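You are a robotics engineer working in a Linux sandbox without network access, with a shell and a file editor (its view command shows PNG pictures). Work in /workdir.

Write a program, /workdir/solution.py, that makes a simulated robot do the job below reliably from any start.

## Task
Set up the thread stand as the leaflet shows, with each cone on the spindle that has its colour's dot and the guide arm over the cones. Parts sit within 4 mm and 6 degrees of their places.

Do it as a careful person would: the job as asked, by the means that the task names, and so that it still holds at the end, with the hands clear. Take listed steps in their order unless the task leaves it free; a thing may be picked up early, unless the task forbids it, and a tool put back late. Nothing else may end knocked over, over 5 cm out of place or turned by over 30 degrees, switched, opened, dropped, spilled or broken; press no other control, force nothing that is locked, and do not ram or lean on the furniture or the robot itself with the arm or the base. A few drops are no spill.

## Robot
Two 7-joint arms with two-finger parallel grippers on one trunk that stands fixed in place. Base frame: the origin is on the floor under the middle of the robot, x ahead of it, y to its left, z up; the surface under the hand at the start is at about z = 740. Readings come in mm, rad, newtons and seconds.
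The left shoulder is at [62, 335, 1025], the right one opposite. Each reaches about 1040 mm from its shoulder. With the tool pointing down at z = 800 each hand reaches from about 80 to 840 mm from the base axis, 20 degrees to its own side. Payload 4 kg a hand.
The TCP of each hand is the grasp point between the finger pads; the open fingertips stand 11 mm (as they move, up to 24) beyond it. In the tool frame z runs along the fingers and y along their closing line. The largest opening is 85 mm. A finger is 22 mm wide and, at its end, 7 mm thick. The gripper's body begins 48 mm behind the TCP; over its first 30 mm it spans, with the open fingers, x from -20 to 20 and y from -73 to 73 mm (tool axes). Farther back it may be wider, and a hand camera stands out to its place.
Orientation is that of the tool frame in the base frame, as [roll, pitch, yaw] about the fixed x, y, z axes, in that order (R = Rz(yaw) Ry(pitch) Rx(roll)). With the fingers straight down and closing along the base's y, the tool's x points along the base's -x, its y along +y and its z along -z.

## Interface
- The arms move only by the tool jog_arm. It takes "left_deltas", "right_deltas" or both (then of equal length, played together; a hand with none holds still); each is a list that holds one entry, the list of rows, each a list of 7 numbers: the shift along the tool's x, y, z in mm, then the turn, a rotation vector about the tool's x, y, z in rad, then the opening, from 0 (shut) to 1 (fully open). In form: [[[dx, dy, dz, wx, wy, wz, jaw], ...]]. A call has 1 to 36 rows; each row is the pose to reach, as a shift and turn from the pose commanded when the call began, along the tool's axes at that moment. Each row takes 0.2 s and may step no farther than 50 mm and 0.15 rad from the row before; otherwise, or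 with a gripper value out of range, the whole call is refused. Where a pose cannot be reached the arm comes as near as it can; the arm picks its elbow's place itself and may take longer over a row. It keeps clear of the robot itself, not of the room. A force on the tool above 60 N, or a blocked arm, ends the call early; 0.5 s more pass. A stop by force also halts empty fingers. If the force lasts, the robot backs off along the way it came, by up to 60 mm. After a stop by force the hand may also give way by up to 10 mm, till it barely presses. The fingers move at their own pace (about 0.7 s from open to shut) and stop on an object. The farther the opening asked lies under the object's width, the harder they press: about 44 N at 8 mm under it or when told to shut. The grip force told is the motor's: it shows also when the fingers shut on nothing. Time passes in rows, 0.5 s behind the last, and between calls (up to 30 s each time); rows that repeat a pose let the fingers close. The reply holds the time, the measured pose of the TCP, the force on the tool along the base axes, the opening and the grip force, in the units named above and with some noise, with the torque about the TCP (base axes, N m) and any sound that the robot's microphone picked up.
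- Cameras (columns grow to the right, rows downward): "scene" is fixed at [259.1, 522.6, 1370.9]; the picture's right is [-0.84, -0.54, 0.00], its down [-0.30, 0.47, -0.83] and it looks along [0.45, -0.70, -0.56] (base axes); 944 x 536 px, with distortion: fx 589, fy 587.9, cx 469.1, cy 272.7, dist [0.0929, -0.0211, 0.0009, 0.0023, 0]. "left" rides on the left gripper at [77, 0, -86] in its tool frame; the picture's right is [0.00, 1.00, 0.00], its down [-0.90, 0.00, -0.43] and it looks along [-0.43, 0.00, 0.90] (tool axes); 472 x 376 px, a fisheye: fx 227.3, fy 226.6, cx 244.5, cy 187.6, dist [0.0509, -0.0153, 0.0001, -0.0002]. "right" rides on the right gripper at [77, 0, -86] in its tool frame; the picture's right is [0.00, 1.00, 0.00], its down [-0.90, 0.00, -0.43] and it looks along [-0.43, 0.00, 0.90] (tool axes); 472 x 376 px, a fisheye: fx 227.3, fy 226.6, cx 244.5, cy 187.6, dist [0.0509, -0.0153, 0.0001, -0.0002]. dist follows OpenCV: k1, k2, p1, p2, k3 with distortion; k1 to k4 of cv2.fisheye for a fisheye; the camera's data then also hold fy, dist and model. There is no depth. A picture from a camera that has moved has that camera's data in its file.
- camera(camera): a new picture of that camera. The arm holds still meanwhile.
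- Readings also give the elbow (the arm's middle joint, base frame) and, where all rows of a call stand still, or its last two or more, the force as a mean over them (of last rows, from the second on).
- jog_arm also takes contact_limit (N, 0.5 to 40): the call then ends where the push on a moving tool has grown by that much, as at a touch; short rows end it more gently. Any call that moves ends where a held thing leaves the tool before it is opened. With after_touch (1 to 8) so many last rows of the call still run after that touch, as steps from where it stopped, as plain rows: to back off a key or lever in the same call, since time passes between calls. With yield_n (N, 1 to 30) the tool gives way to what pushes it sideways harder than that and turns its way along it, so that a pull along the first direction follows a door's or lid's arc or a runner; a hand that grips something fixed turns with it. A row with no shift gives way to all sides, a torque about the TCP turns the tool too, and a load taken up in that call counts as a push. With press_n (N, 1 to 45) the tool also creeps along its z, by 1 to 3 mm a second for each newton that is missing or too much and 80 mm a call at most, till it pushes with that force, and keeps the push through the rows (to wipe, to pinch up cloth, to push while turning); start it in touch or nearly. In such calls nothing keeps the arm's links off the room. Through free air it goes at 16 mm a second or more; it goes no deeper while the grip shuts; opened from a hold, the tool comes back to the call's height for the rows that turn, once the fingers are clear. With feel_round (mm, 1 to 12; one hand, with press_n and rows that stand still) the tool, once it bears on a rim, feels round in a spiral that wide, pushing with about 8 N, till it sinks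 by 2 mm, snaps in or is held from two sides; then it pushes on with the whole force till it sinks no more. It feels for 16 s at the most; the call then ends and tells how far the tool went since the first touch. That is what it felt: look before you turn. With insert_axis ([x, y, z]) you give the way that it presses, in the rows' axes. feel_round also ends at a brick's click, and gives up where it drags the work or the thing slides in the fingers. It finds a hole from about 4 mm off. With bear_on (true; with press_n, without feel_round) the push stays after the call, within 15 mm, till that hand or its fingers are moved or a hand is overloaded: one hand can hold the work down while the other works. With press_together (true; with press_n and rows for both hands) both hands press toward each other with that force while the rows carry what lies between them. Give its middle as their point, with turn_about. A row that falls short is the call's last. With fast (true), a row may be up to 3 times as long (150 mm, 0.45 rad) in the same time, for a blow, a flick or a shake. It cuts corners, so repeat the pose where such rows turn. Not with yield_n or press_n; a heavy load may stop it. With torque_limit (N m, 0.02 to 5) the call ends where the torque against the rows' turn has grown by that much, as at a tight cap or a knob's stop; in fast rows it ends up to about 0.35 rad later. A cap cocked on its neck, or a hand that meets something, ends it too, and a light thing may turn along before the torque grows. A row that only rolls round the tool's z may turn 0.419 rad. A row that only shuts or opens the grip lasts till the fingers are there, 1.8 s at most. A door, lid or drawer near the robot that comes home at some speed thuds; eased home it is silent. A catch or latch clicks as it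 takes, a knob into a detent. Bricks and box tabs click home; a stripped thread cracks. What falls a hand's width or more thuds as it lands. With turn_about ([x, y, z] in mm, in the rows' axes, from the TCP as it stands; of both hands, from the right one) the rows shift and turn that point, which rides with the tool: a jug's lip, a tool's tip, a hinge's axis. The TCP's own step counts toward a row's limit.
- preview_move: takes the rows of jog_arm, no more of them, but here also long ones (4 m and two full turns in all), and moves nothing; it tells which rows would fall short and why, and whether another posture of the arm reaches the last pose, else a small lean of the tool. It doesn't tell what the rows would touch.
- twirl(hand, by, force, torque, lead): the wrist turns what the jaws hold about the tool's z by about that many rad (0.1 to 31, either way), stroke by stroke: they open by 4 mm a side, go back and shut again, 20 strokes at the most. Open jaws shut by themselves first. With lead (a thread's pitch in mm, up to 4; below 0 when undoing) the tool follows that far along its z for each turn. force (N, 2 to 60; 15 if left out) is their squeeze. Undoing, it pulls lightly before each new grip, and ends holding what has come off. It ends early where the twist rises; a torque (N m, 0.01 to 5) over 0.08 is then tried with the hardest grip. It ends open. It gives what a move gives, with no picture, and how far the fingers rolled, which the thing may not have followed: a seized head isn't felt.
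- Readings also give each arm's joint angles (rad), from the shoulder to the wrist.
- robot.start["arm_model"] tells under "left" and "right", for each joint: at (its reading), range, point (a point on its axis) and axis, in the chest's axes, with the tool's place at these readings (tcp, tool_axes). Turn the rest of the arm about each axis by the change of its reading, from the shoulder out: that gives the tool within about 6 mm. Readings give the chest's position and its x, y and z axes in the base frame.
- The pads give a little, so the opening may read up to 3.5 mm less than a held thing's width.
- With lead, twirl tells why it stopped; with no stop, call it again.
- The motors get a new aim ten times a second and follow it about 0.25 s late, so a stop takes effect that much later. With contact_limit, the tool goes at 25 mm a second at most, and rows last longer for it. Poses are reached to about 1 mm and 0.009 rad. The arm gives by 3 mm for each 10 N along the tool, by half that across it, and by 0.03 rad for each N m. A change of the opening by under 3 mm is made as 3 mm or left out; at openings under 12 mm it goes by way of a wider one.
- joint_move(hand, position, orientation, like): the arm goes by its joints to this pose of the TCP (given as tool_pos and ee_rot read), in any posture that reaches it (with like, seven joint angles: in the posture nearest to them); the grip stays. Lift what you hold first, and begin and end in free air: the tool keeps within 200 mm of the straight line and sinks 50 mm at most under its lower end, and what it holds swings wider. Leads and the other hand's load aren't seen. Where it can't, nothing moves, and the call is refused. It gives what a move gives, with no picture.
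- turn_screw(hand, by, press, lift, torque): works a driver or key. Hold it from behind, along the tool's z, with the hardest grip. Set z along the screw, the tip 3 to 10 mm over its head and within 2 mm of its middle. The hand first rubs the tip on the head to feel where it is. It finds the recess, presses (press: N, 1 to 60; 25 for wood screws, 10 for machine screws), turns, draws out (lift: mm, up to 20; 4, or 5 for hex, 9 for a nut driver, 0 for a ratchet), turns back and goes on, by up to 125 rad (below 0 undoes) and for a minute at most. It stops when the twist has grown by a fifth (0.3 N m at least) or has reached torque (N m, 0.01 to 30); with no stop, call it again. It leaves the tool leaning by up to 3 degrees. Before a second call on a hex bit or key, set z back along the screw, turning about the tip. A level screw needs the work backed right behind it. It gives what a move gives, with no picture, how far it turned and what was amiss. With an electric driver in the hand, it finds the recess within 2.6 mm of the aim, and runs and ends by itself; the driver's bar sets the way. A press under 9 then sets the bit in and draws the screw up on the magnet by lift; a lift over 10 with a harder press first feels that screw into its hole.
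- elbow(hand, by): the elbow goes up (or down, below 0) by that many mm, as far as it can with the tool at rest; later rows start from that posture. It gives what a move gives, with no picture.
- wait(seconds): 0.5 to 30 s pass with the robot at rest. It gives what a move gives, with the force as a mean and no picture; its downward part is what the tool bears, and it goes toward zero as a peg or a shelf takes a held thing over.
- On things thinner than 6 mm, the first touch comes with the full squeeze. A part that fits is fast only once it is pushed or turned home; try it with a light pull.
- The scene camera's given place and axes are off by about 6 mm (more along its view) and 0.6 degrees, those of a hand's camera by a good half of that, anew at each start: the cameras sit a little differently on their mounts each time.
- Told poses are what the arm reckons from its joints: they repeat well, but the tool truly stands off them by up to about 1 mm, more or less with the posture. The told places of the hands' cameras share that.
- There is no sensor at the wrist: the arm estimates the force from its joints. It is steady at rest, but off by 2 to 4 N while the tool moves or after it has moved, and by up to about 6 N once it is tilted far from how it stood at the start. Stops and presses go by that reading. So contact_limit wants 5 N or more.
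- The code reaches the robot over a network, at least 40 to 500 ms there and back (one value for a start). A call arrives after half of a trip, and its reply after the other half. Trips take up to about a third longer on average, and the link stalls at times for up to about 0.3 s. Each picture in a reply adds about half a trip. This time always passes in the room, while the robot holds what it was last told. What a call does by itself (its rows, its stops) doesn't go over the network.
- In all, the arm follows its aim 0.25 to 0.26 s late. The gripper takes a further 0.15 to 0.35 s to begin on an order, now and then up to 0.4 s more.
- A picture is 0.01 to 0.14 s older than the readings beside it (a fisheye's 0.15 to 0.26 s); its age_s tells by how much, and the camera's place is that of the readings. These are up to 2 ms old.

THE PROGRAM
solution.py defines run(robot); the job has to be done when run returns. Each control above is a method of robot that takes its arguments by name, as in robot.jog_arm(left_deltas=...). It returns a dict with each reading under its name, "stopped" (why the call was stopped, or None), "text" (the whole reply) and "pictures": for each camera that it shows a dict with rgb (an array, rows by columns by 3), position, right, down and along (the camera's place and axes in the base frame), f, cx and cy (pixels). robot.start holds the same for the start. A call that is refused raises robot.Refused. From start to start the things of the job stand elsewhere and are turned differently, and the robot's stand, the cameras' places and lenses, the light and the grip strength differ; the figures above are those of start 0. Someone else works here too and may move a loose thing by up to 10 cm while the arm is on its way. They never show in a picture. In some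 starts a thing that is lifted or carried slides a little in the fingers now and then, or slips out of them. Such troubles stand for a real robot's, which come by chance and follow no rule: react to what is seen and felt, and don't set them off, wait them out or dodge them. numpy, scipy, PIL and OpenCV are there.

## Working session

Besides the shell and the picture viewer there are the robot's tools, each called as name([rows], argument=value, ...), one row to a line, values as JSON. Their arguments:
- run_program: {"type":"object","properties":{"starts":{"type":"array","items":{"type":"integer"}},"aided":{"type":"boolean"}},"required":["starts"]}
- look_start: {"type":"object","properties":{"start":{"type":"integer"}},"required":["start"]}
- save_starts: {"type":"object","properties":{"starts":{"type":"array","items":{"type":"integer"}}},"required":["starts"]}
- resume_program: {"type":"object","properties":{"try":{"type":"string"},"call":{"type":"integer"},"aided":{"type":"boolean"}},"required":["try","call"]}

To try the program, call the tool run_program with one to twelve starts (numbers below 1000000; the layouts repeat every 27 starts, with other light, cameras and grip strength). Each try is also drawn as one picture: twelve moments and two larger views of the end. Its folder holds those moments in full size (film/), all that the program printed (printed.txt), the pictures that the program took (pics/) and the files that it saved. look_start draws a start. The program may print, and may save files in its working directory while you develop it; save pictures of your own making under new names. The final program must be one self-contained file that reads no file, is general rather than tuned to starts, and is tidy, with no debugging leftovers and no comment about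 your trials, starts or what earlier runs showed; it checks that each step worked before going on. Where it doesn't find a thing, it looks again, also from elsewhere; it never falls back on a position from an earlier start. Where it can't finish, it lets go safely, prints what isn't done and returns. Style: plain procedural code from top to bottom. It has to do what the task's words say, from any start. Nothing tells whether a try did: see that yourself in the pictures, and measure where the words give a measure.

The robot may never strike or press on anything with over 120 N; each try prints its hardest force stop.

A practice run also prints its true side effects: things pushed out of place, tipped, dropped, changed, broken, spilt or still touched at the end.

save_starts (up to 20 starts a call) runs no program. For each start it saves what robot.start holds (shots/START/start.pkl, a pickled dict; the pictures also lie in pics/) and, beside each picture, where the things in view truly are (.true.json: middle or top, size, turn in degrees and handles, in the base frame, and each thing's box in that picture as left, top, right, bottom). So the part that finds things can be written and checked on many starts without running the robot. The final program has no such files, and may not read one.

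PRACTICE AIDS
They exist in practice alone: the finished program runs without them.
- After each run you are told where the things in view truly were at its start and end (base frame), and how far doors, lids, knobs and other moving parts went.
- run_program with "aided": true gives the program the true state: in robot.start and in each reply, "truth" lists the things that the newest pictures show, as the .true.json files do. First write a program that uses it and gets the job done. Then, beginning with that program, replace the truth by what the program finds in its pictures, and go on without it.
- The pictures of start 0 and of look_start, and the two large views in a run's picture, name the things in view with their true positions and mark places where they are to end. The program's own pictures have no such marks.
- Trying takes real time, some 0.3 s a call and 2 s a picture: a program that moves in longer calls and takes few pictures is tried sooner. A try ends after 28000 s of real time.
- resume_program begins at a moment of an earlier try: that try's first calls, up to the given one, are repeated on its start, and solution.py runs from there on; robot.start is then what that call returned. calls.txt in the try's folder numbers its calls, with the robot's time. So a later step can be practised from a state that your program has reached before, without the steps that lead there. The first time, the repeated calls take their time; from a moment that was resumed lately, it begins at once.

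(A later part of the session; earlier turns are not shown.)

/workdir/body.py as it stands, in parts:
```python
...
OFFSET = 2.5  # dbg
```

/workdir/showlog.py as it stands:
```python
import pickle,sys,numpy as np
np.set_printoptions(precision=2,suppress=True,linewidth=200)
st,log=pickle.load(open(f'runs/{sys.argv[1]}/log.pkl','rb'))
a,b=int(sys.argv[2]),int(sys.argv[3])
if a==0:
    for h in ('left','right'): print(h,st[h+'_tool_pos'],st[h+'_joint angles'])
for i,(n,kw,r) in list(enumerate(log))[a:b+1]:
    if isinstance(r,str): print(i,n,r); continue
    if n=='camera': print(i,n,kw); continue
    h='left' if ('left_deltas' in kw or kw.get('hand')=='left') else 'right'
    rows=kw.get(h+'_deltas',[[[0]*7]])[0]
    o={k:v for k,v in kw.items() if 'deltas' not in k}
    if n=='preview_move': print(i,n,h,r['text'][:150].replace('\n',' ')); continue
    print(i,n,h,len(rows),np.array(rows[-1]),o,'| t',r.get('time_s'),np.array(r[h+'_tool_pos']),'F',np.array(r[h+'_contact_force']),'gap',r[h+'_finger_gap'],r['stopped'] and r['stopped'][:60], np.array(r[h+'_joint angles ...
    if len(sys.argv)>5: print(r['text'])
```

run_program(starts=[3,6,8,9])

```text
start 3: the program ran to its end; ended at 1378 s after 693 calls; force stops 0; side effects: none; picture: runs/011_start3/film.png
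truly, at the start (base frame, mm): stand base middle [611.0, -1.0, 784.0], turned -95.0 degrees; cone dish middle [518.0, 201.0, 745.0], turned 175.0 degrees; cone holder middle [369.0, 189.0, 761.0], turned 90.0 degrees; cone dish middle [357.0, -74.0, 745.0], turned -174.0 degrees; cone holder middle [671.0, 174.0, 761.0], turned -25.0 degrees; cone dish middle [744.0, 97.0, 745.0], turned 180.0 degrees; cone holder middle [643.0, 287.0, 761.0], turned 51.0 degrees; overlock cone middle [337.0, -207.0, 795.0], turned 46.0 degrees; overlock cone middle [477.0, -271.0, 795.0], turned -2.0 degrees; overlock cone middle [432.0, -195.0, 795.0], turned 104.0 degrees; square mast middle [473.0, 8.0, 746.0], turned 139.0 degrees; guide arm middle [829.0, -232.0, 753.0], turned 179.0 degrees
truly, at the end (base frame, mm): stand base middle [611.0, -1.0, 784.0], turned -95.0 degrees; cone dish middle [597.0, 1.0, 763.0], turned 170.0 degrees; cone dish middle [605.0, 85.0, 763.0], turned -176.0 degrees; cone dish middle [589.0, -84.0, 763.0], turned 163.0 degrees; overlock cone middle [605.0, 86.0, 817.0], turned 40.0 degrees; overlock cone middle [598.0, -1.0, 817.0], turned 5.0 degrees; overlock cone middle [588.0, -85.0, 817.0], turned 107.0 degrees; square mast middle [656.0, -6.0, 858.0], turned -95.0 degrees; guide arm middle [625.0, -3.0, 948.0], turned -95.0 degrees; roll spindle middle [530.0, 450.0, 767.0], turned 90.0 degrees; roll spindle middle [610.0, 450.0, 767.0], turned 90.0 degrees; spindle block middle [610.0, 450.0, 749.0], turned -90.0 degrees; roll spindle middle [690.0, 450.0, 767.0], turned 90.0 degrees; guide bar middle [487.0, 650.0, 746.0], turned -90.0 degrees; dispenser base middle [588.0, 650.0, 771.0], turned -90.0 degrees; folded teal t-shirt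 middle [436.0, -714.0, 770.0], turned -89.0 degrees
   felt dish 0.2 79
   felt dish -0.2 104
   felt dish -0.9 124
Setback: the holder has been moved a little
   at 134 placed 3
Setback: the holder has been moved a little
   at 142 placed 3
A cone is not on its seat.
   found [] [('cone', 'green', 1)] 408
Setback: no cone is to be seen
   at 408 placed 10
A holder is not on its seat.
   found [] [('cone', 'green', 1), ('holder', 'plain', 1)] 469
Setback: no holder is to be seen
   at 469 placed 9
   found [] [('cone', 'green', 1), ('holder', 'plain', 1)] 519
Setback: no holder is to be seen
   at 519 placed 9
A dish is not on its seat.
   found [] [('cone', 'green', 1), ('dish', 'plain', 1), ('holder', 'plain', 1)] 580
Setback: no dish is to be seen
   at 580 placed 8
A mast is not on its seat.
   found [] [('cone', 'green', 1), ('mast', 'plain', 1), ('dish', 'plain', 1), ('holder', 'plain', 1)] 639
Setback: no dish is to be seen
   at 639 placed 7
   found [] [('cone', 'green', 1), ('mast', 'plain', 1), ('dish', 'plain', 1), ('holder', 'plain', 1)] 689
Setback: no dish is to be seen
   at 689 placed 7
Not done: dish, holder, cone, mast

start 6: the program ran to its end; ended at 667 s after 367 calls; force stops 0; side effects: none; picture: runs/011_start6/film.png
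truly, at the start (base frame, mm): stand base middle [690.0, -139.0, 784.0], turned -82.0 degrees; cone dish middle [407.0, 159.0, 745.0], turned -138.0 degrees; cone holder middle [621.0, 178.0, 761.0], turned 139.0 degrees; cone dish middle [512.0, 113.0, 745.0], turned -66.0 degrees; cone holder middle [511.0, -94.0, 761.0], turned -177.0 degrees; cone dish middle [553.0, -13.0, 745.0], turned 91.0 degrees; cone holder middle [738.0, 276.0, 761.0], turned -21.0 degrees; overlock cone middle [432.0, -166.0, 795.0], turned -54.0 degrees; overlock cone middle [482.0, -320.0, 795.0], turned 33.0 degrees; overlock cone middle [581.0, -343.0, 795.0], turned 33.0 degrees; square mast middle [560.0, -163.0, 746.0], turned 146.0 degrees; guide arm middle [804.0, -429.0, 753.0], turned 175.0 degrees; roll spindle middle [580.0, 350.0, 767.0], turned 90.0 degrees; roll spindle middle [660.0, 350.0, 767.0], turned 90.0 degrees; spindle block middle [660.0, 350.0, 749.0], turned -90.0 degrees
truly, at the end (base frame, mm): stand base middle [690.0, -139.0, 784.0], turned -82.0 degrees; cone dish middle [664.0, -57.0, 763.0], turned -134.0 degrees; cone dish middle [676.0, -142.0, 763.0], turned -70.0 degrees; cone dish middle [688.0, -225.0, 763.0], turned 101.0 degrees; overlock cone middle [664.0, -56.0, 817.0], turned -55.0 degrees; overlock cone middle [676.0, -140.0, 817.0], turned 27.0 degrees; overlock cone middle [687.0, -227.0, 817.0], turned 32.0 degrees; square mast middle [735.0, -133.0, 858.0], turned -82.0 degrees; guide arm middle [704.0, -137.0, 948.0], turned -82.0 degrees; roll spindle middle [580.0, 350.0, 767.0], turned 90.0 degrees; guide bar middle [537.0, 550.0, 746.0], turned -90.0 degrees; spindle block middle [660.0, 350.0, 749.0], turned -90.0 degrees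; dispenser base middle [637.0, 550.0, 771.0], turned -90.0 degrees
   felt dish -0.7 83
   felt dish -0.0 123
   touched at 50.3 166
   touched at 44.6 197
The stand is set up.

start 8: the program ran to its end; ended at 849 s after 435 calls; force stops 0; side effects: none; picture: runs/011_start8/film.png
truly, at the start (base frame, mm): stand base middle [689.0, -122.0, 784.0], turned 176.0 degrees; cone dish middle [457.0, 276.0, 745.0], turned -146.0 degrees; cone holder middle [609.0, 107.0, 761.0], turned -172.0 degrees; cone dish middle [369.0, 94.0, 745.0], turned 35.0 degrees; cone holder middle [432.0, -96.0, 761.0], turned 132.0 degrees; cone dish middle [685.0, 86.0, 745.0], turned 2.0 degrees; cone holder middle [798.0, 53.0, 761.0], turned 20.0 degrees; overlock cone middle [681.0, -357.0, 795.0], turned 108.0 degrees; overlock cone middle [518.0, -260.0, 795.0], turned 11.0 degrees; overlock cone middle [696.0, -263.0, 795.0], turned -6.0 degrees; square mast middle [528.0, -72.0, 746.0], turned 141.0 degrees; guide arm middle [901.0, -364.0, 753.0], turned 148.0 degrees; roll spindle middle [580.0, 350.0, 767.0], turned 90.0 degrees; roll spindle middle [660.0, 350.0, 767.0], turned 90.0 degrees
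truly, at the end (base frame, mm): stand base middle [689.0, -122.0, 784.0], turned 176.0 degrees; cone dish middle [690.0, -109.0, 763.0], turned -146.0 degrees; cone dish middle [775.0, -114.0, 763.0], turned 44.0 degrees; cone dish middle [605.0, -103.0, 763.0], turned -5.0 degrees; overlock cone middle [775.0, -112.0, 817.0], turned 111.0 degrees; overlock cone middle [691.0, -109.0, 817.0], turned 5.0 degrees; overlock cone middle [605.0, -104.0, 817.0], turned 3.0 degrees; square mast middle [686.0, -168.0, 858.0], turned -4.0 degrees; guide arm middle [688.0, -137.0, 948.0], turned 176.0 degrees; roll spindle middle [580.0, 350.0, 767.0], turned 90.0 degrees; guide bar middle [537.0, 550.0, 746.0], turned -90.0 degrees; roll spindle middle [660.0, 350.0, 767.0], turned 90.0 degrees; spindle block middle [660.0, 350.0, 749.0], turned -90.0 degrees; dispenser base middle [637.0, 550.0, 771.0], turned -90.0 degrees; roll spindle middle [740.0, 350.0, 767.0], turned 90.0 degrees
   touched at 47.1 169
   felt mast 0.4 296
   felt guide 21.7 332
   touched at 21.7 333
   felt guide 21.2 349
   touched at 21.2 350
A cone is not on its seat.
A cone is not on its seat.
A cone is not on its seat.
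   found [] [('cone', 'pink', 1), ('cone', 'green', 1), ('cone', 'yellow', 1)] 424
Setback: no cone is to be seen
   at 424 placed 8
The stand is set up.

start 9: the program ran to its end; ended at 764 s after 435 calls; force stops 0; side effects: cone holder2 is still touched; picture: runs/011_start9/film.png
truly, at the start (base frame, mm): stand base middle [636.0, -44.0, 784.0], turned -69.0 degrees; cone dish middle [364.0, 192.0, 745.0], turned -82.0 degrees; cone holder middle [528.0, 256.0, 761.0], turned 3.0 degrees; cone dish middle [704.0, 364.0, 745.0], turned 141.0 degrees; cone holder middle [619.0, 170.0, 761.0], turned 44.0 degrees; cone dish middle [697.0, 271.0, 745.0], turned 173.0 degrees; cone holder middle [396.0, 284.0, 761.0], turned 120.0 degrees; overlock cone middle [472.0, -150.0, 795.0], turned -94.0 degrees; overlock cone middle [464.0, -337.0, 795.0], turned 20.0 degrees; overlock cone middle [788.0, -181.0, 795.0], turned -1.0 degrees; square mast middle [466.0, 20.0, 746.0], turned 146.0 degrees; guide arm middle [649.0, -371.0, 753.0], turned 85.0 degrees; roll spindle middle [530.0, 450.0, 767.0], turned 90.0 degrees
truly, at the end (base frame, mm): stand base middle [636.0, -44.0, 784.0], turned -69.0 degrees; cone dish middle [592.0, 31.0, 763.0], turned -88.0 degrees; cone holder middle [592.0, 30.0, 783.0], turned 9.0 degrees; cone dish middle [623.0, -48.0, 763.0], turned 140.0 degrees; cone holder middle [623.0, -49.0, 783.0], turned 48.0 degrees; cone dish middle [654.0, -128.0, 763.0], turned 176.0 degrees; cone holder middle [177.0, 158.0, 745.0], turned 114.0 degrees; overlock cone middle [472.0, -150.0, 795.0], turned -94.0 degrees; overlock cone middle [464.0, -337.0, 795.0], turned 20.0 degrees; overlock cone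 middle [788.0, -181.0, 795.0], turned -1.0 degrees; square mast middle [466.0, 20.0, 746.0], turned 146.0 degrees; guide arm middle [649.0, -371.0, 753.0], turned 85.0 degrees; roll spindle middle [530.0, 450.0, 767.0], turned 90.0 degrees; roll spindle middle [610.0, 450.0, 767.0], turned 90.0 degrees; spindle block middle [610.0, 450.0, 749.0], turned -90.0 degrees; roll spindle middle [690.0, 450.0, 767.0], turned 90.0 degrees
   felt dish -0.1 83
   felt dish 0.3 108
   felt dish -0.1 130
Setback: stopped in row 11 (right hand): the arm was blocked (hand on the other arm); the commanded pose is now the measured one
   at 190 placed 5
Could not put the part back: no clear way for the right hand
  [190] ['heard: thud']
Setback: the arm fell short
   at 230 placed 5
   found [('mast', 466.0, 20.0, 746.0, -0.0, 0.79)] [('holder', 'plain', 1)] 280
Setback: no holder is to be seen
   at 280 placed 5
   found [('mast', 466.0, 20.0, 746.0, -0.0, 0.79)] [('holder', 'plain', 1)] 331
Setback: no holder is to be seen
   at 331 placed 5
   found [('mast', 466.0, 20.0, 746.0, -0.0, 0.79)] [('holder', 'plain', 1)] 381
Setback: no holder is to be seen
   at 381 placed 5
   found [('mast', 466.0, 20.0, 746.0, -0.0, 0.79)] [('holder', 'plain', 1)] 431
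Setback: no holder is to be seen
   at 431 placed 5
Not done: holder, cone, cone, cone, mast, guide
```

```bash
cd /workdir && python3 showlog.py 011_start9 172 192 j | cut -c1-250; python3 showlog.py 011_start9 189 189 j t | grep -v "^chest\|torque" | tail -22;  grep -n "^holder" -A3 runs/011_start9/detail.txt | tail -12
```

```text
172 jog_arm left 3 [0.   0.   0.   0.   0.   0.   0.55] {} | t 339.4 [593.9  27.3 806.2] F [-0.8 -0.9  0.6] gap 47.3 None [ 0.59  0.97  0.19  1.09 -0.19  1.13 -0.23]
173 jog_arm left 6 [ -1.92   0.08 -45.12   0.     0.     0.     0.55] {} | t 341.4 [593.6  26.9 851.7] F [-1.3  0.7 -1.6] gap 47.3 None [ 0.59  0.92  0.2   1.05 -0.18  1.23 -0.24]
174 camera {'camera': 'left'}
175 preview_move left every row is in reach
176 jog_arm left 22 [-208.58 -344.91 -170.63   -0.      0.04   -0.16    1.  ] {} | t 347.1 [ 450.   399.6 1030.7] F [ 0.  -1.  -1.3] gap 85.2 None [ 0.1   0.23  0.36  1.65 -0.09  1.27  0.28]
177 preview_move right every row is in reach
178 preview_move right every row is in reach
179 jog_arm right 36 [ -55.85 -682.32  202.98    0.07    0.17   -0.78    0.55] {} | t 355.6 [392.6 282.7 827.7] F [ 3.5 -0.1  1. ] gap 47.3 None [ 0.88  1.07 -0.58  0.94  0.63  1.11 -0.61]
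180 jog_arm right 2 [0.   0.   0.   0.   0.   0.   0.55] {} | t 356.8 [392.9 282.5 826.9] F [3.7 0.7 0.7] gap 47.3 None [ 0.88  1.08 -0.58  0.94  0.63  1.11 -0.61]
181 camera {'camera': 'right'}
182 jog_arm right 11 [-6.72  1.08 39.27  0.    0.    0.    0.55] {'contact_limit': 7.0} | t 359.9 [393.9 281.8 786.8] F [ 1.9  1.9 -0.2] gap 47.3 None [ 0.88  1.12 -0.55  0.97  0.65  1.03 -0.63]
183 camera {'camera': 'right'}
184 jog_arm right 3 [ 0.05  0.93  3.69  0.    0.   -0.    0.55] {'contact_limit': 7.0} | t 361.6 [394.9 281.6 783. ] F [ 0.4  1.4 -0.9] gap 47.3 None [ 0.88  1.13 -0.55  0.97  0.65  1.03 -0.63]
185 jog_arm right 3 [0.  0.  0.  0.  0.  0.  0.2] {} | t 363.4 [394.9 281.7 783.3] F [ 0.4  1.5 -0.6] gap 30.0 None [ 0.88  1.13 -0.55  0.97  0.65  1.03 -0.63]
186 jog_arm right 6 [  2.08   0.   -11.82   0.     0.     0.     0.2 ] {} | t 365.3 [394.8 281.3 795.2] F [ 2.5  1.8 -0.3] gap 30.0 None [ 0.88  1.11 -0.55  0.96  0.64  1.05 -0.63]
187 camera {'camera': 'right'}
188 preview_move right every row is in reach
189 jog_arm right 36 [ -92.86  471.22 -101.94   -0.01   -0.03    0.04    0.2 ] {} | t 368.7 [385.4 267.1 966.2] F [ 0.9 -2.1 -3.3] gap 30.0 stopped in row 11 (right hand): the arm was blocked (hand on [ 1.01  1.11 -0.55  0.32  0.53  1.76 -0.38]
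190 jog_arm right 3 [0.   0.   0.   0.   0.   0.   0.47] {} | t 370.6 [385.6 266.4 965.9] F [-0.1 -2.  -2.6] gap 40.3 None [ 1.    1.1  -0.56  0.35  0.53  1.74 -0.39]
191 jog_arm right 7 [-22.59   8.5  -53.74   0.     0.     0.     0.47] {} | t 372.7 [ 374.9  245.  1018.6] F [3.1 1.  0.5] gap 40.3 None [ 0.99  1.01 -0.56  0.37  0.51  1.81 -0.39]
192 preview_move right every row is in reach
189 jog_arm right 36 [ -92.86  471.22 -101.94   -0.01   -0.03    0.04    0.2 ] {} | t 368.7 [385.4 267.1 966.2] F [ 0.9 -2.1 -3.3] gap 30.0 stopped in row 11 (right hand): the arm was blocked (hand on [ 1.01  1.11 -0.55  0.32  0.53  1.76 -0.38]
time_s: 368.7
left_tool_pos: [453.1, 403.6, 1037.0]
left_ee_rot: [3.096, 0.002, 0.01]
left_contact_force: [0.0, 4.0, 1.8]
left_finger_gap: 84.7
left_gripper_force: 0.1
left_joint angles: [0.065, 0.244, 0.367, 1.62, -0.134, 1.311, 0.319]
left_elbow: [164.0, 329.0, 1433.0]
right_tool_pos: [385.4, 267.1, 966.2]
right_ee_rot: [3.113, -0.007, 0.791]
right_contact_force: [0.9, -2.1, -3.3]
right_finger_gap: 30.0
right_gripper_force: 20.4
right_joint angles: [1.011, 1.11, -0.553, 0.318, 0.529, 1.761, -0.38]
right_elbow: [264.9, -15.0, 1214.9]
right joints allow a turn about the tool's z of: [2.618, -3.491]
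stops so far: 1
stopped in row 11 (right hand): the arm was blocked (hand on the other arm); the commanded pose is now the measured one
42-   locate holder [0.08 0.01 0.91] 0.66 122 139
43-   gap 30.0 21.0 [0.66 0.43 0.21] [-0.7, 0.7, 1.0]
--
50:holder [527.88 256.88 740.17] left 0.2 -15 -9 0 True 157
51-   locate holder [ 0.88 -0.41  0.62] 0.82 122 159
52-   locate holder [ 0.05 -0.22  1.02] 0.84 122 161
53-   gap 31.2 21.0 [ 0.09 -0.14  0.15] [-0.9, -0.5, 0.6]
--
60:holder [396.41 284.58 740.2 ] right 0.5 45 43 10 True 178
61-   locate holder [ 0.91 -0.62  0.6 ] 0.77 123 181
62-   locate holder [-0.01 -0.07  1.11] 0.75 122 183
63-   gap 30.0 20.8 [-0.15  0.08  0.12] [0.4, 1.5, -0.6]
```

View /workdir/runs/011_start9/film.png

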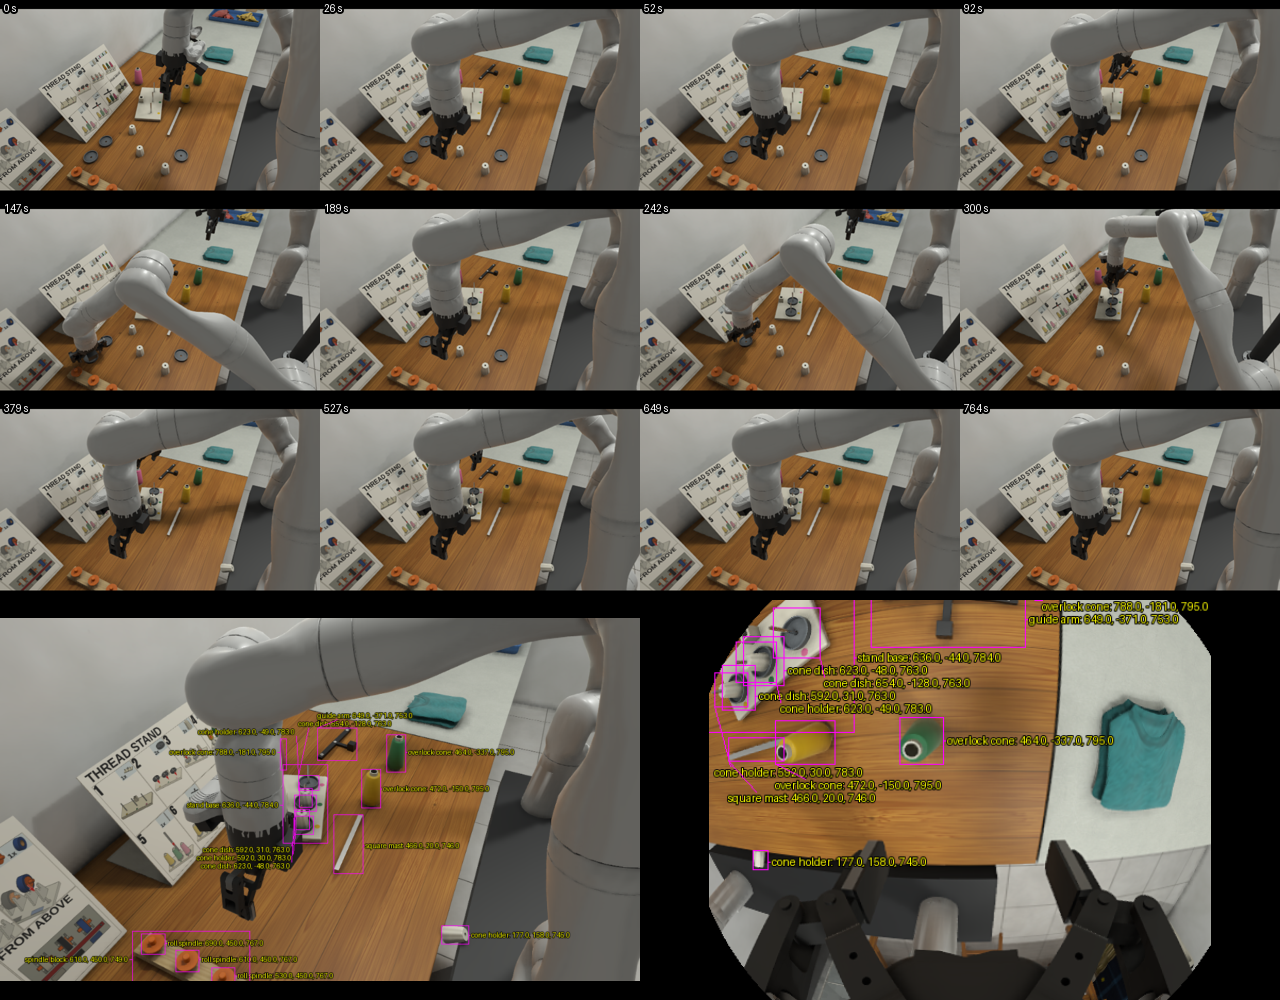

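```bash
cd /workdir
for s in 3 6 8; do echo "== $s"; awk '/^mast/{f=1} f' runs/011_start$s/detail.txt | grep -v "locate\|gap\|stop:" | cut -c1-190 | head -$([ $s = 8 ] && echo 62 || echo 34); done
```

```text
== 3
mast [472.65   7.63 745.84] left 1.7 -92 85 35 True 281
   hold [-0.53  0.48  0.81] [-0.02  0.29 -0.07] 0.92 158 12.0 289
   hold [-1.02 -1.    0.57] [0.09 1.   0.04] 0.97 160 12.0 293
   stand [-0.4  -0.29 -0.05] -0.17 0.8 91
   lined 1.91 [ 0.09 -0.37 -0.17] [-0.09 -0.1  -0.25]
   hold [-1.07  0.04 -0.92] [-0.03  0.57  0.05] 0.93 156 12.0 304
   stand [ 0.18  0.03 -0.12] -0.14 0.85 85
   together 3 [np.float64(0.85), np.float64(0.95)] [] [array([ 529.,  -34., 1018.]), array([ 702., -200.,  951.]), array([673., 132., 940.])]
   hold [ 2.44  0.17 -0.23] [-0.54 -2.   -0.56] 0.85 416 12.0 304
   stand [-0.08  0.11  0.15] 0.23 0.95 411
   lined 3.08 [-0.46 -0.19  0.49] [ 0.03 -0.17  0.11]
   lowered 0.55 [-2.0, -0.2, 5.2]
   seen mast [ -0.08  48.15 118.01] [-0.07 -0.04 -0.05] 0.81 154 313
guide [ 829.87 -261.7   739.33] right 0.9 -1 85 20 True 317
   hold [-0.75 -0.17  0.89] [0.05 1.1  0.55] 0.77 287 22.1 325
   hold [ 0.71  0.42 -0.22] [ 0.17 -0.41 -0.09] 0.95 285 22.1 328
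   stand [0.6  0.25 0.13] 0.15 0.97 172
   lined 0.76 [-0.   -0.38  0.31] [-0.19  0.05  0.11]
   hold [-0.16  0.04 -0.22] [ 0.1  -0.21 -0.08] 0.95 284 22.1 336
   stand [-0.25 -0.28  0.13] -0.08 0.92 149
   together 3 [np.float64(0.81), np.float64(0.97), np.float64(0.84)] [array([-0.1,  0.1, -0. ])] [array([ 559.,  167., 1052.]), array([ 485.,   -7., 1083.]), array([ 657.,   35., 1119.])]
   hold [ 0.51  0.19 -0.95] [-0.71 -0.46 -0.47] 0.81 1080 22.1 336
   stand [0.04 0.05 0.08] 0.01 0.97 568
   lined 0.86 [0.01 0.27 1.09] [ 0.3  -0.09  0.01]
   lowered 0.74 [-1.1, -3.4, 2.6]
   stand [ 0.27  0.09 -0.26] 0.07 0.95 110
   seen guide [  1.77  44.74 194.39] [ 0.97  0.12 -0.11] 0.93 378 345
   stand [-0.34  0.38 -0.19] 0.0 0.99 386
   seen cone [  0.84 -13.34  22.1 ] [-0.29  0.2  -0.  ] 0.91 221 353
   seen cone [-86.39 -13.89  22.08] [ 0.01 -0.03  0.  ] 0.88 267 353
   seen cone [ 86.31 -14.72  21.79] [ 0.17  0.07 -0.  ] 0.87 296 353
   seen mast [  1.68  46.84 117.98] [0.65 0.76 0.05] 0.73 127 353
   seen guide [  1.98  44.85 194.98] [ 1.62  0.05 -0.06] 0.91 927 353
   stand [-0.09  0.17 -0.06] 0.0 0.97 376
== 6
mast [ 559.76 -163.63  745.85] left 1.4 -85 98 35 True 272
   hold [-0.66 -0.67  0.17] [ 0.23  0.82 -0.39] 0.99 154 12.1 280
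   hold [-0.09  1.11  0.49] [-0.1   0.5   0.01] 0.84 159 12.1 284
   stand [-0.7   1.31 -0.1 ] -0.24 0.9 96
   lined 4.82 [ 0.02  0.19 -0.21] [ 0.15  0.35 -0.17]
   hold [-0.47  0.19 -0.04] [-0.08  0.52  0.13] 0.87 159 12.1 294
   stand [0.15 0.24 0.18] -0.11 0.82 85
   together 3 [np.float64(0.83), np.float64(0.96)] [] [array([570., -87., 971.]), array([ 684., -320.,  940.]), array([718.,   6., 934.])]
   hold [ 2.46  0.03 -0.08] [ 0.33 -1.99  0.1 ] 0.83 348 12.1 294
   stand [-0.01 -0.6  -0.03] 0.3 0.96 566
   lined 3.48 [ 0.03  0.21 -0.72] [-0.13  0.16 -0.17]
   lowered 0.16 [-0.8, 1.4, 3.1]
   seen mast [ -0.31  48.58 117.89] [-0.07 -0.2  -0.07] 0.94 162 301
guide [ 801.   -459.88  739.23] right 5.1 -5 90 20 False 305
   hold [-0.47 -0.    0.49] [0.05 0.55 0.2 ] 0.79 280 22.0 313
  [321] preview: right hand would fall short: row 14, 15, 16, 17, 18, 19, 20, 21, 22, 23, 24, 25, 26, 27, 28 (row 14: joint 7 a
  [322] preview: right hand would fall short: row 15, 16, 17, 18, 19, 20, 21, 22, 23, 24, 25, 26, 27 (row 15: joint 7 at its en
guide [531.81 130.29 740.  ] right 0.4 0 8 20 True 327
   hold [-0.42  0.51  0.56] [ 0.07  0.22 -0.38] 0.68 113 22.0 335
   hold [ 0.4  -0.2   0.21] [ 0.01 -1.07  0.12] 0.96 113 22.0 338
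   stand [-0.06 -0.96  0.78] -0.09 0.81 75
   lined 1.78 [ 0.48 -0.55 -0.39] [ 0.25  0.17 -0.2 ]
   hold [-0.06 -0.12 -0.52] [-0.02 -0.53  0.07] 0.89 106 22.0 349
   stand [-0.25  0.05 -0.05] -0.1 0.92 72
   together 3 [np.float64(0.79), np.float64(0.95), np.float64(0.72)] [array([-0.3, -0.4,  0.1])] [array([ 570.,  -40., 1054.]), array([ 787.,   51., 1053.]), array([ 770., -126., 1112.])]
   hold [ 0.17  0.16 -0.47] [-0.36  1.58  0.12] 0.79 858 22.0 349
   stand [-0.1  -0.11  0.05] 0.28 0.95 368
   lined 1.36 [-0.09 -0.08 -0.03] [-0.1   0.04  0.28]
   lowered 0.75 [-2.1, -2.0, 3.6]
   stand [ 0.98  0.14 -0.03] 0.09 0.93 85
   seen guide [  0.3   43.85 194.05] [ 1.65 -0.09  0.05] 0.95 253 355
   stand [-0.12 -0.03 -0.14] -0.34 0.9 276
   seen cone [ -0.88 -14.22  23.35] [-0.24  0.15  0.  ] 0.76 238 364
   seen cone [-85.94 -14.05  23.12] [ 0.15  0.06 -0.  ] 0.79 370 364
== 8
mast [528.23 -71.56 746.1 ] left 1.4 -90 -183 35 True 266
   hold [-1.65  0.64  0.33] [-0.1   1.06  0.1 ] 0.89 158 12.2 274
   hold [-0.93 -0.71 -0.34] [ 0.19  1.69 -0.21] 0.96 162 12.2 278
   stand [-0.85  0.13 -0.71] -0.0 0.87 87
   lined 2.96 [-0.44 -0.01 -0.15] [ 0.2   0.13 -0.07]
   hold [0.03 0.09 0.65] [-0.01  0.14 -0.02] 0.92 162 12.2 289
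   stand [-0.57  0.31 -0.25] 0.03 0.93 84
   together 3 [np.float64(0.81), np.float64(0.95)] [] [array([ 633., -359.,  936.]), array([ 735., -359.,  935.]), array([ 547., -163.,  931.])]
   hold [ 2.86 -0.05 -0.1 ] [-0.12 -2.29 -0.01] 0.81 365 12.2 289
   stand [ 0.25  0.05 -0.02] -0.05 0.95 316
   lined 2.98 [ 0.4  -0.3  -0.34] [-0.02 -0.05  0.22]
   lowered 27.29 [-2.8, 0.0, 0.5]
   seen mast [ -0.57  48.13 117.97] [-0.1  -0.31  0.02] 0.9 150 299
guide [ 886.85 -388.62  739.11] right 0.9 -32 -3 34 True 305
   hold [ 0.41  0.07 -0.9 ] [0.04 0.29 0.1 ] 0.85 273 22.0 313
   hold [-0.33 -0.26  1.04] [0.05 0.39 0.2 ] 0.91 274 22.0 316
   stand [ 1.62 -0.24  0.68] -0.17 1.0 129
   lined 1.5 [ 0.43 -0.53 -0.48] [-0.2   0.29  0.17]
   hold [-0.43 -0.1  -0.17] [ 0.1  -0.03  0.02] 0.88 274 22.0 327
   stand [-0.17  0.32 -0.14] 0.01 0.99 131
   together 3 [np.float64(0.7), np.float64(0.97), np.float64(0.51)] [array([-0.3, -0.5,  0. ])] [array([ 548.,  -34., 1055.]), array([ 738.,   15., 1055.]), array([ 694., -169., 1115.])]
   hold [-0.01  0.11 -0.  ] [ 0.24 -0.09  0.05] 0.7 1135 22.0 327
   stand [-0.01  0.02 -0.06] -0.01 0.97 469
   lined 0.9 [0.06 0.01 0.41] [ 0.41 -0.06 -0.17]
   lowered 21.92 [-2.8, 2.0, 1.1]
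   hold [ 0.23 -0.1  -0.11] [-0.13 -0.06 -0.13] 0.84 273 22.0 334
   stand [0.13 0.03 0.08] 0.02 1.0 99
   lined 2.72 [ 0.08 -0.41 -0.18] [-0.26 -0.35 -0.03]
   hold [-0.06 -0.38  0.57] [0.04 0.13 0.08] 0.91 276 22.0 345
   stand [-0.   -0.09  0.11] 0.0 1.0 128
   together 3 [np.float64(0.7), np.float64(0.98), np.float64(0.63)] [array([-0.2,  0.1, -0.1])] [array([ 548.,  -33., 1055.]), array([ 738.,   16., 1055.]), array([ 696., -170., 1114.])]
   hold [-0.07  0.08  0.05] [ 0.33 -0.12  0.14] 0.7 1139 22.0 345
   stand [-0.    0.04 -0.17] -0.02 0.98 464
   lined 1.16 [-0.09  0.13 -0.25] [0.11 0.24 0.04]
   lowered 21.25 [-3.0, 2.8, 0.1]
   hold [-0.15  0.23 -0.2 ] [-0.07 -0.06  0.02] 0.89 274 22.0 351
   stand [ 0.1  -0.3   0.28] -0.05 1.0 128
   lined 3.42 [ 0.02 -0.06 -0.95] [-0.04  0.2   0.15]
   hold [-0.19 -0.23  0.06] [-0.03 -0.   -0.03] 0.91 275 22.0 359
   stand [-0.13  0.33 -0.23] 0.03 0.98 132
   together 3 [np.float64(0.7), np.float64(0.97), np.float64(0.6)] [array([-0. , -0.1, -0.2])] [array([ 737.,   16., 1055.]), array([ 549.,  -34., 1056.]), array([ 693., -168., 1116.])]
   hold [ 0.14  0.08 -0.27] [-0.07 -0.14 -0.09] 0.7 1138 22.0 359
   stand [ 0.01  0.02 -0.12] 0.02 0.97 467
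   lined 0.43 [-0.19 -0.2   0.49] [ 0.21 -0.11 -0.03]
   lowered -0.44 [-2.4, 1.0, 5.4]
   stand [-0.33 -0.18 -0.17] 0.01 1.0 86
   seen guide [  0.47  44.57 194.08] [1.31 0.34 0.05] 0.91 318 365
   stand [-0.02 -0.04  0.17] 0.09 1.0 477
   seen cone [  1.91 -13.86  21.69] [-0.02  0.18  0.  ] 0.84 57 373
   seen cone [-85.51 -15.45  22.1 ] [ 0.17 -0.52 -0.  ] 0.92 183 373
   seen cone [ 85.85 -12.88  22.42] [ 0.23  0.28 -0.  ] 0.85 201 373
   seen mast [ -0.  48. 118.] [ 0.  0. -0.] 0.0 0 373
   seen guide [  0.37  44.85 192.37] [-0.95  0.07  0.08] 0.96 1020 373
   stand [ 0.14 -0.25  0.42] 0.07 0.76 488
   seen cone [ -0.55 -13.9   23.48] [-0.07 -0.36 -0.  ] 0.81 291 432
   seen cone [-85.64 -15.18  22.14] [0.1  0.09 0.  ] 0.87 301 432
   seen cone [ 85.97 -13.19  22.54] [-0.21 -0.19 -0.  ] 0.88 182 432
   seen cone [ -0.55 -13.9   23.48] [-0.07 -0.36 -0.  ] 0.81 291 432
   seen cone [-85.64 -15.18  22.14] [0.1  0.09 0.  ] 0.87 301 432
   seen cone [ 85.97 -13.19  22.54] [-0.21 -0.19 -0.  ] 0.88 182 432
   seen mast [  1.55  46.41 117.98] [1.   0.75 0.12] 0.85 128 432
   seen guide [  0.84  44.71 195.2 ] [ 2.13  0.23 -0.05] 0.87 809 432
```

```bash
cd /workdir && wc -l p*_*.py && cat p1_shapes.py
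```

```text
  230 p1_shapes.py
  372 p2_vision.py
  343 p3_motion.py
  176 p4_survey.py
  193 p5_plan.py
  466 p6_steps.py
 1780 total
"""Sets up the thread stand: dishes, cone holders, cones, the mast, then the guide arm.

Lengths are in mm and angles in degrees. A thing is a dict with its kind, its origin p and its
axes R in the robot's base frame.
"""
import itertools

import cv2
import numpy as np
from scipy.spatial import ConvexHull
from scipy.spatial.transform import Rotation

# ---------------------------------------------------------------- shapes

TABLE = 740.0
UP = np.array([0.0, 0.0, 1.0])
HANDS = ("left", "right")
COLOURS = ("pink", "green", "yellow")
KIT = [("cone", colour, 1) for colour in COLOURS]
KIT += [("guide", "plain", 1), ("mast", "plain", 1), ("dish", "plain", 3), ("holder", "plain", 3)]

# The stand in its own frame: x along the row of spindles, y toward the socket, z from the table.
PLATE_TOP = 18.0
SPINDLE_X = (-85.33, 0.0, 85.33)
SPINDLE_Y = -14.0
SPINDLE_TOP = 88.0
DOT_Y = -53.2
SOCKET_Y = 48.0
SOCKET_TOP = 48.0
MAST_HALF = 100.0
BAR_Y = -62.0


def spin(axis, degrees):
    return Rotation.from_euler(axis, degrees, degrees=True).as_matrix()


def turned(vector):
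    return Rotation.from_rotvec(vector, degrees=True).as_matrix()


def turn_of(matrix):
    return Rotation.from_matrix(matrix).as_rotvec(degrees=True)


def angle_between(a, b):
    return float(np.degrees(np.arccos(np.clip(a @ b, -1.0, 1.0))))


def box(xs, ys, zs):
    return np.array([[x, y, z] for x in xs for y in ys for z in zs], float)


def lathe(profile, x=0.0, y=0.0, sides=32):
    """The corners of a round body from its (radius, height) pairs."""
    angles = np.linspace(0, 2 * np.pi, sides, endpoint=False)
    return np.array([[x + r * np.cos(a), y + r * np.sin(a), z] for r, z in profile for a in angles])


def planes_of(corners):
    return np.unique(ConvexHull(corners).equations.round(4), axis=0)


def hull_edges(corners, step, shade=0):
    """Points along the edges of a convex body, one row each.

    A row holds the point, the edge's direction, the outward direction, the normals of the two
    faces that meet there, and whether the picture gets lighter (1) or darker (-1) outward.
    """
    hull = ConvexHull(corners)
    rows = []
    for face, neighbours in enumerate(hull.neighbors):
        for other in neighbours[neighbours > face]:
            first, second = hull.equations[face, :3], hull.equations[other, :3]
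            if first @ second > 0.9999:
                continue
            a, b = corners[np.intersect1d(hull.simplices[face], hull.simplices[other])]
            length = np.linalg.norm(b - a)
            count = int(np.ceil(length / step))
            for share in (np.arange(count) + 0.5) / count:
                rows.append(np.r_[a + share * (b - a), (b - a) / length, first + second, first, second, shade])
    return np.array(rows)


def ring_mark(x, y, z, radius, shade, count=28):
    """A circle on a face that looks up z, in the rows of hull_edges."""
    rows = []
    for a in np.linspace(0, 2 * np.pi, count, endpoint=False):
        c, s = np.cos(a), np.sin(a)
        rows.append([x + radius * c, y + radius * s, z, -s, c, 0, c, s, 0, 0, 0, 1, 0, 0, 0, shade])
    return np.array(rows)


def polygon_mark(corners, z, shade, step=2.5):
    """A polygon, its corners counterclockwise, on a face that looks up z, in the rows of hull_edges."""
    rows = []
    for a, b in zip(np.array(corners, float), np.roll(corners, -1, 0)):
        length = np.linalg.norm(b - a)
        count, (c, s) = int(np.ceil(length / step)), (b - a) / length
        for share in (np.arange(count) + 0.5) / count:
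            rows.append([*(a + share * (b - a)), z, c, s, 0, s, -c, 0, 0, 0, 1, 0, 0, 0, shade])
    return np.array(rows)


def square(half, y=0.0):
    return [(-half, y - half), (half, y - half), (half, y + half), (-half, y + half)]


def make_shape(bodies, marks=(), outlined=None, step=2.5):
    """A shape of convex bodies; the first few (outlined) are those that stand out from the table."""
    edges = [hull_edges(body, step) for body in bodies[:outlined]]
    return {
        "bodies": bodies,
        "planes": [planes_of(body) for body in bodies],
        "outline": np.vstack(edges),
        "marks": np.vstack([np.zeros((0, 16)), *marks]),
        "skin": np.unique(np.vstack([hull_edges(body, 14.0)[:, :3] for body in bodies] + bodies).round(), axis=0),
        "radius": max(np.linalg.norm(body, axis=1).max() for body in bodies),
    }


def stand_shape():
    rim = [(3.0, 7.0), (2.1, 4.9), (0.0, 4.0), (3.0, 15.0), (2.1, 17.1), (0.0, PLATE_TOP)]
    plate = np.vstack([lathe(rim, x, y, 8) for x in (-125, 125) for y in (-63, 63)])
    socket = box((-12.2, 12.2), (SOCKET_Y - 12.2, SOCKET_Y + 12.2), (PLATE_TOP, SOCKET_TOP))
    pins = [lathe([(3, PLATE_TOP), (3, SPINDLE_TOP - 6), (1, SPINDLE_TOP)], x, SPINDLE_Y, 12) for x in SPINDLE_X]
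    marks = [ring_mark(x, DOT_Y, PLATE_TOP, 6.6, 1, count=40) for x in SPINDLE_X]
    marks += [polygon_mark(square(half, SOCKET_Y), SOCKET_TOP, shade) for half, shade in ((12.2, 0), (6.7, 1))]
    marks += [hull_edges(pin, 4.0, 1) for pin in pins]
    shape = make_shape([plate, socket] + pins, marks, outlined=1, step=4.0)
    shape["outline"] = shape["outline"][shape["outline"][:, 2] > 12]
    return shape


def guide_shape():
    near, far = BAR_Y + 8, BAR_Y - 8
    bar, stem, cap = box((-100, 100), (far, near), (0, 10)), box((-6, 6), (BAR_Y, 0), (0, 10)), box((-11, 11), (-11, 11), (0, 26))
    tee = [(-100, far), (100, far), (100, near), (6, near), (6, -11), (-6, -11), (-6, near), (-100, near)]
    eyelets = [ring_mark(x, BAR_Y, 10.2, 5.0, -1) for x in SPINDLE_X]
    return make_shape([bar, stem, cap], eyelets + [polygon_mark(tee, 10, 0, 4.0), polygon_mark(square(11), 26, 0, 1.5)])


SHAPES = {
    "stand": stand_shape(),
    "dish": make_shape(
        [lathe([(29, 0), (29, 11)], sides=64)],
        [ring_mark(0, 0, 11, 26.6, 1, count=48), ring_mark(0, 0, 1, 3.5, 0, count=20)],
    ),
    "holder": make_shape([lathe([(17.1, 0), (12.4, 42)])], [ring_mark(0, 0, 42, 3.4, 1, count=40)]),
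    "cone": make_shape(
        [lathe([(21, 5), (26.5, 10), (18.6, 96.5), (11.5, 101.5)]), lathe([(19, 0), (10.7, 110)], sides=16)],
        [ring_mark(0, 0, z, radius, shade) for z, radius, shade in ((110, 8.3, 1), (110, 10.7, 0), (101.5, 11.5, 0))],
        outlined=1,
    ),
    "mast": make_shape([box((-6, 6), (-6, 6), (-MAST_HALF, MAST_HALF))], step=2.0),
    "guide": guide_shape(),
}


def finger_tip(gap):
    """How far the fingertips stand beyond the TCP at an opening."""
    return float(np.interp(gap, [0, 12, 30, 45, 58, 72, 85], [24.3, 24.2, 23.3, 21.6, 19.2, 15.7, 11.2]))


def finger_bodies(gap):
    """The fingers, their links and the palm in the tool frame."""
    tip, half = finger_tip(gap), gap / 2
    bodies = [np.vstack([box((-14, 14), (-20, 20), (-49,)), box((-21, 21), (-42, 42), (-75, -95))])]
    for side in (-1, 1):
        pad = np.vstack([box((-11, 11), (half, half + 7.5), (tip,)), box((-11, 11), (half, half + 13), (tip - 6, tip - 40))])
        outer = np.vstack([box((-14, 14), (half + 1, half + 33), (tip - 44, tip - 55)), box((-14, 14), (56, 72), (-93,))])
        inner = np.vstack([box((-19.5, 19.5), (half + 1, half + 14), (tip - 39, tip - 48)), box((-19.5, 19.5), (6, 20), (-84,))])
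        bodies += [body * [1, side, 1] for body in (pad, outer, inner)]
    return bodies


WRIST_BODIES = [
    lathe([(30, -80), (41, -95), (47, -150), (52, -350)], sides=12),
    box((-59, -30), (-18, 18), (-82, -132)),
    box((64, 101), (-15, 15), (-81, -118)),
    box((35, 75), (-8, 8), (-100, -135)),
    box((35, 98), (-48, 48), (-135, -180)),
]
HAND_SHAPES = {}


def hand_shape(gap):
    key = int(round(gap))
    if key not in HAND_SHAPES:
        HAND_SHAPES[key] = make_shape(finger_bodies(key) + WRIST_BODIES, outlined=1, step=50.0)
    return HAND_SHAPES[key]


def make_thing(kind, p, R, tone="plain"):
    return {"kind": kind, "shape": SHAPES[kind], "p": np.array(p, float), "R": np.array(R, float), "tone": tone}


def to_world(thing, local):
    return thing["p"] + np.asarray(local, float) @ thing["R"].T


def to_local(thing, points):
    return (points - thing["p"]) @ thing["R"]


def distance_to(thing, points, horizon=60.0):
    """The least distance of some points from a thing; it errs on the short side."""
    local = to_local(thing, points)
    least = horizon
    for body, planes in zip(thing["shape"]["bodies"], thing["shape"]["planes"]):
        near = local[((local > body.min(0) - least) & (local < body.max(0) + least)).all(1)]
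        if len(near):
            least = min(least, (near @ planes[:, :3].T + planes[:, 3]).max(1).min())
    return least


def hidden_by(thing, eye, points, margin):
    """Which points a thing, grown by a margin, hides from the eye."""
    start, ways = to_local(thing, eye), (points - eye) @ thing["R"]
    hidden = np.zeros(len(points), bool)
    for planes in thing["shape"]["planes"]:
        room = margin - planes[:, :3] @ start - planes[:, 3]
        rate = ways @ planes[:, :3].T + 1e-9
        share = room / rate
        enter = np.where(rate < 0, share, 0.0).max(1)
        leave = np.where(rate > 0, share, 1.0).min(1)
        hidden |= np.maximum(enter, 0.0) < np.minimum(leave, 1.0)
    return hidden
```

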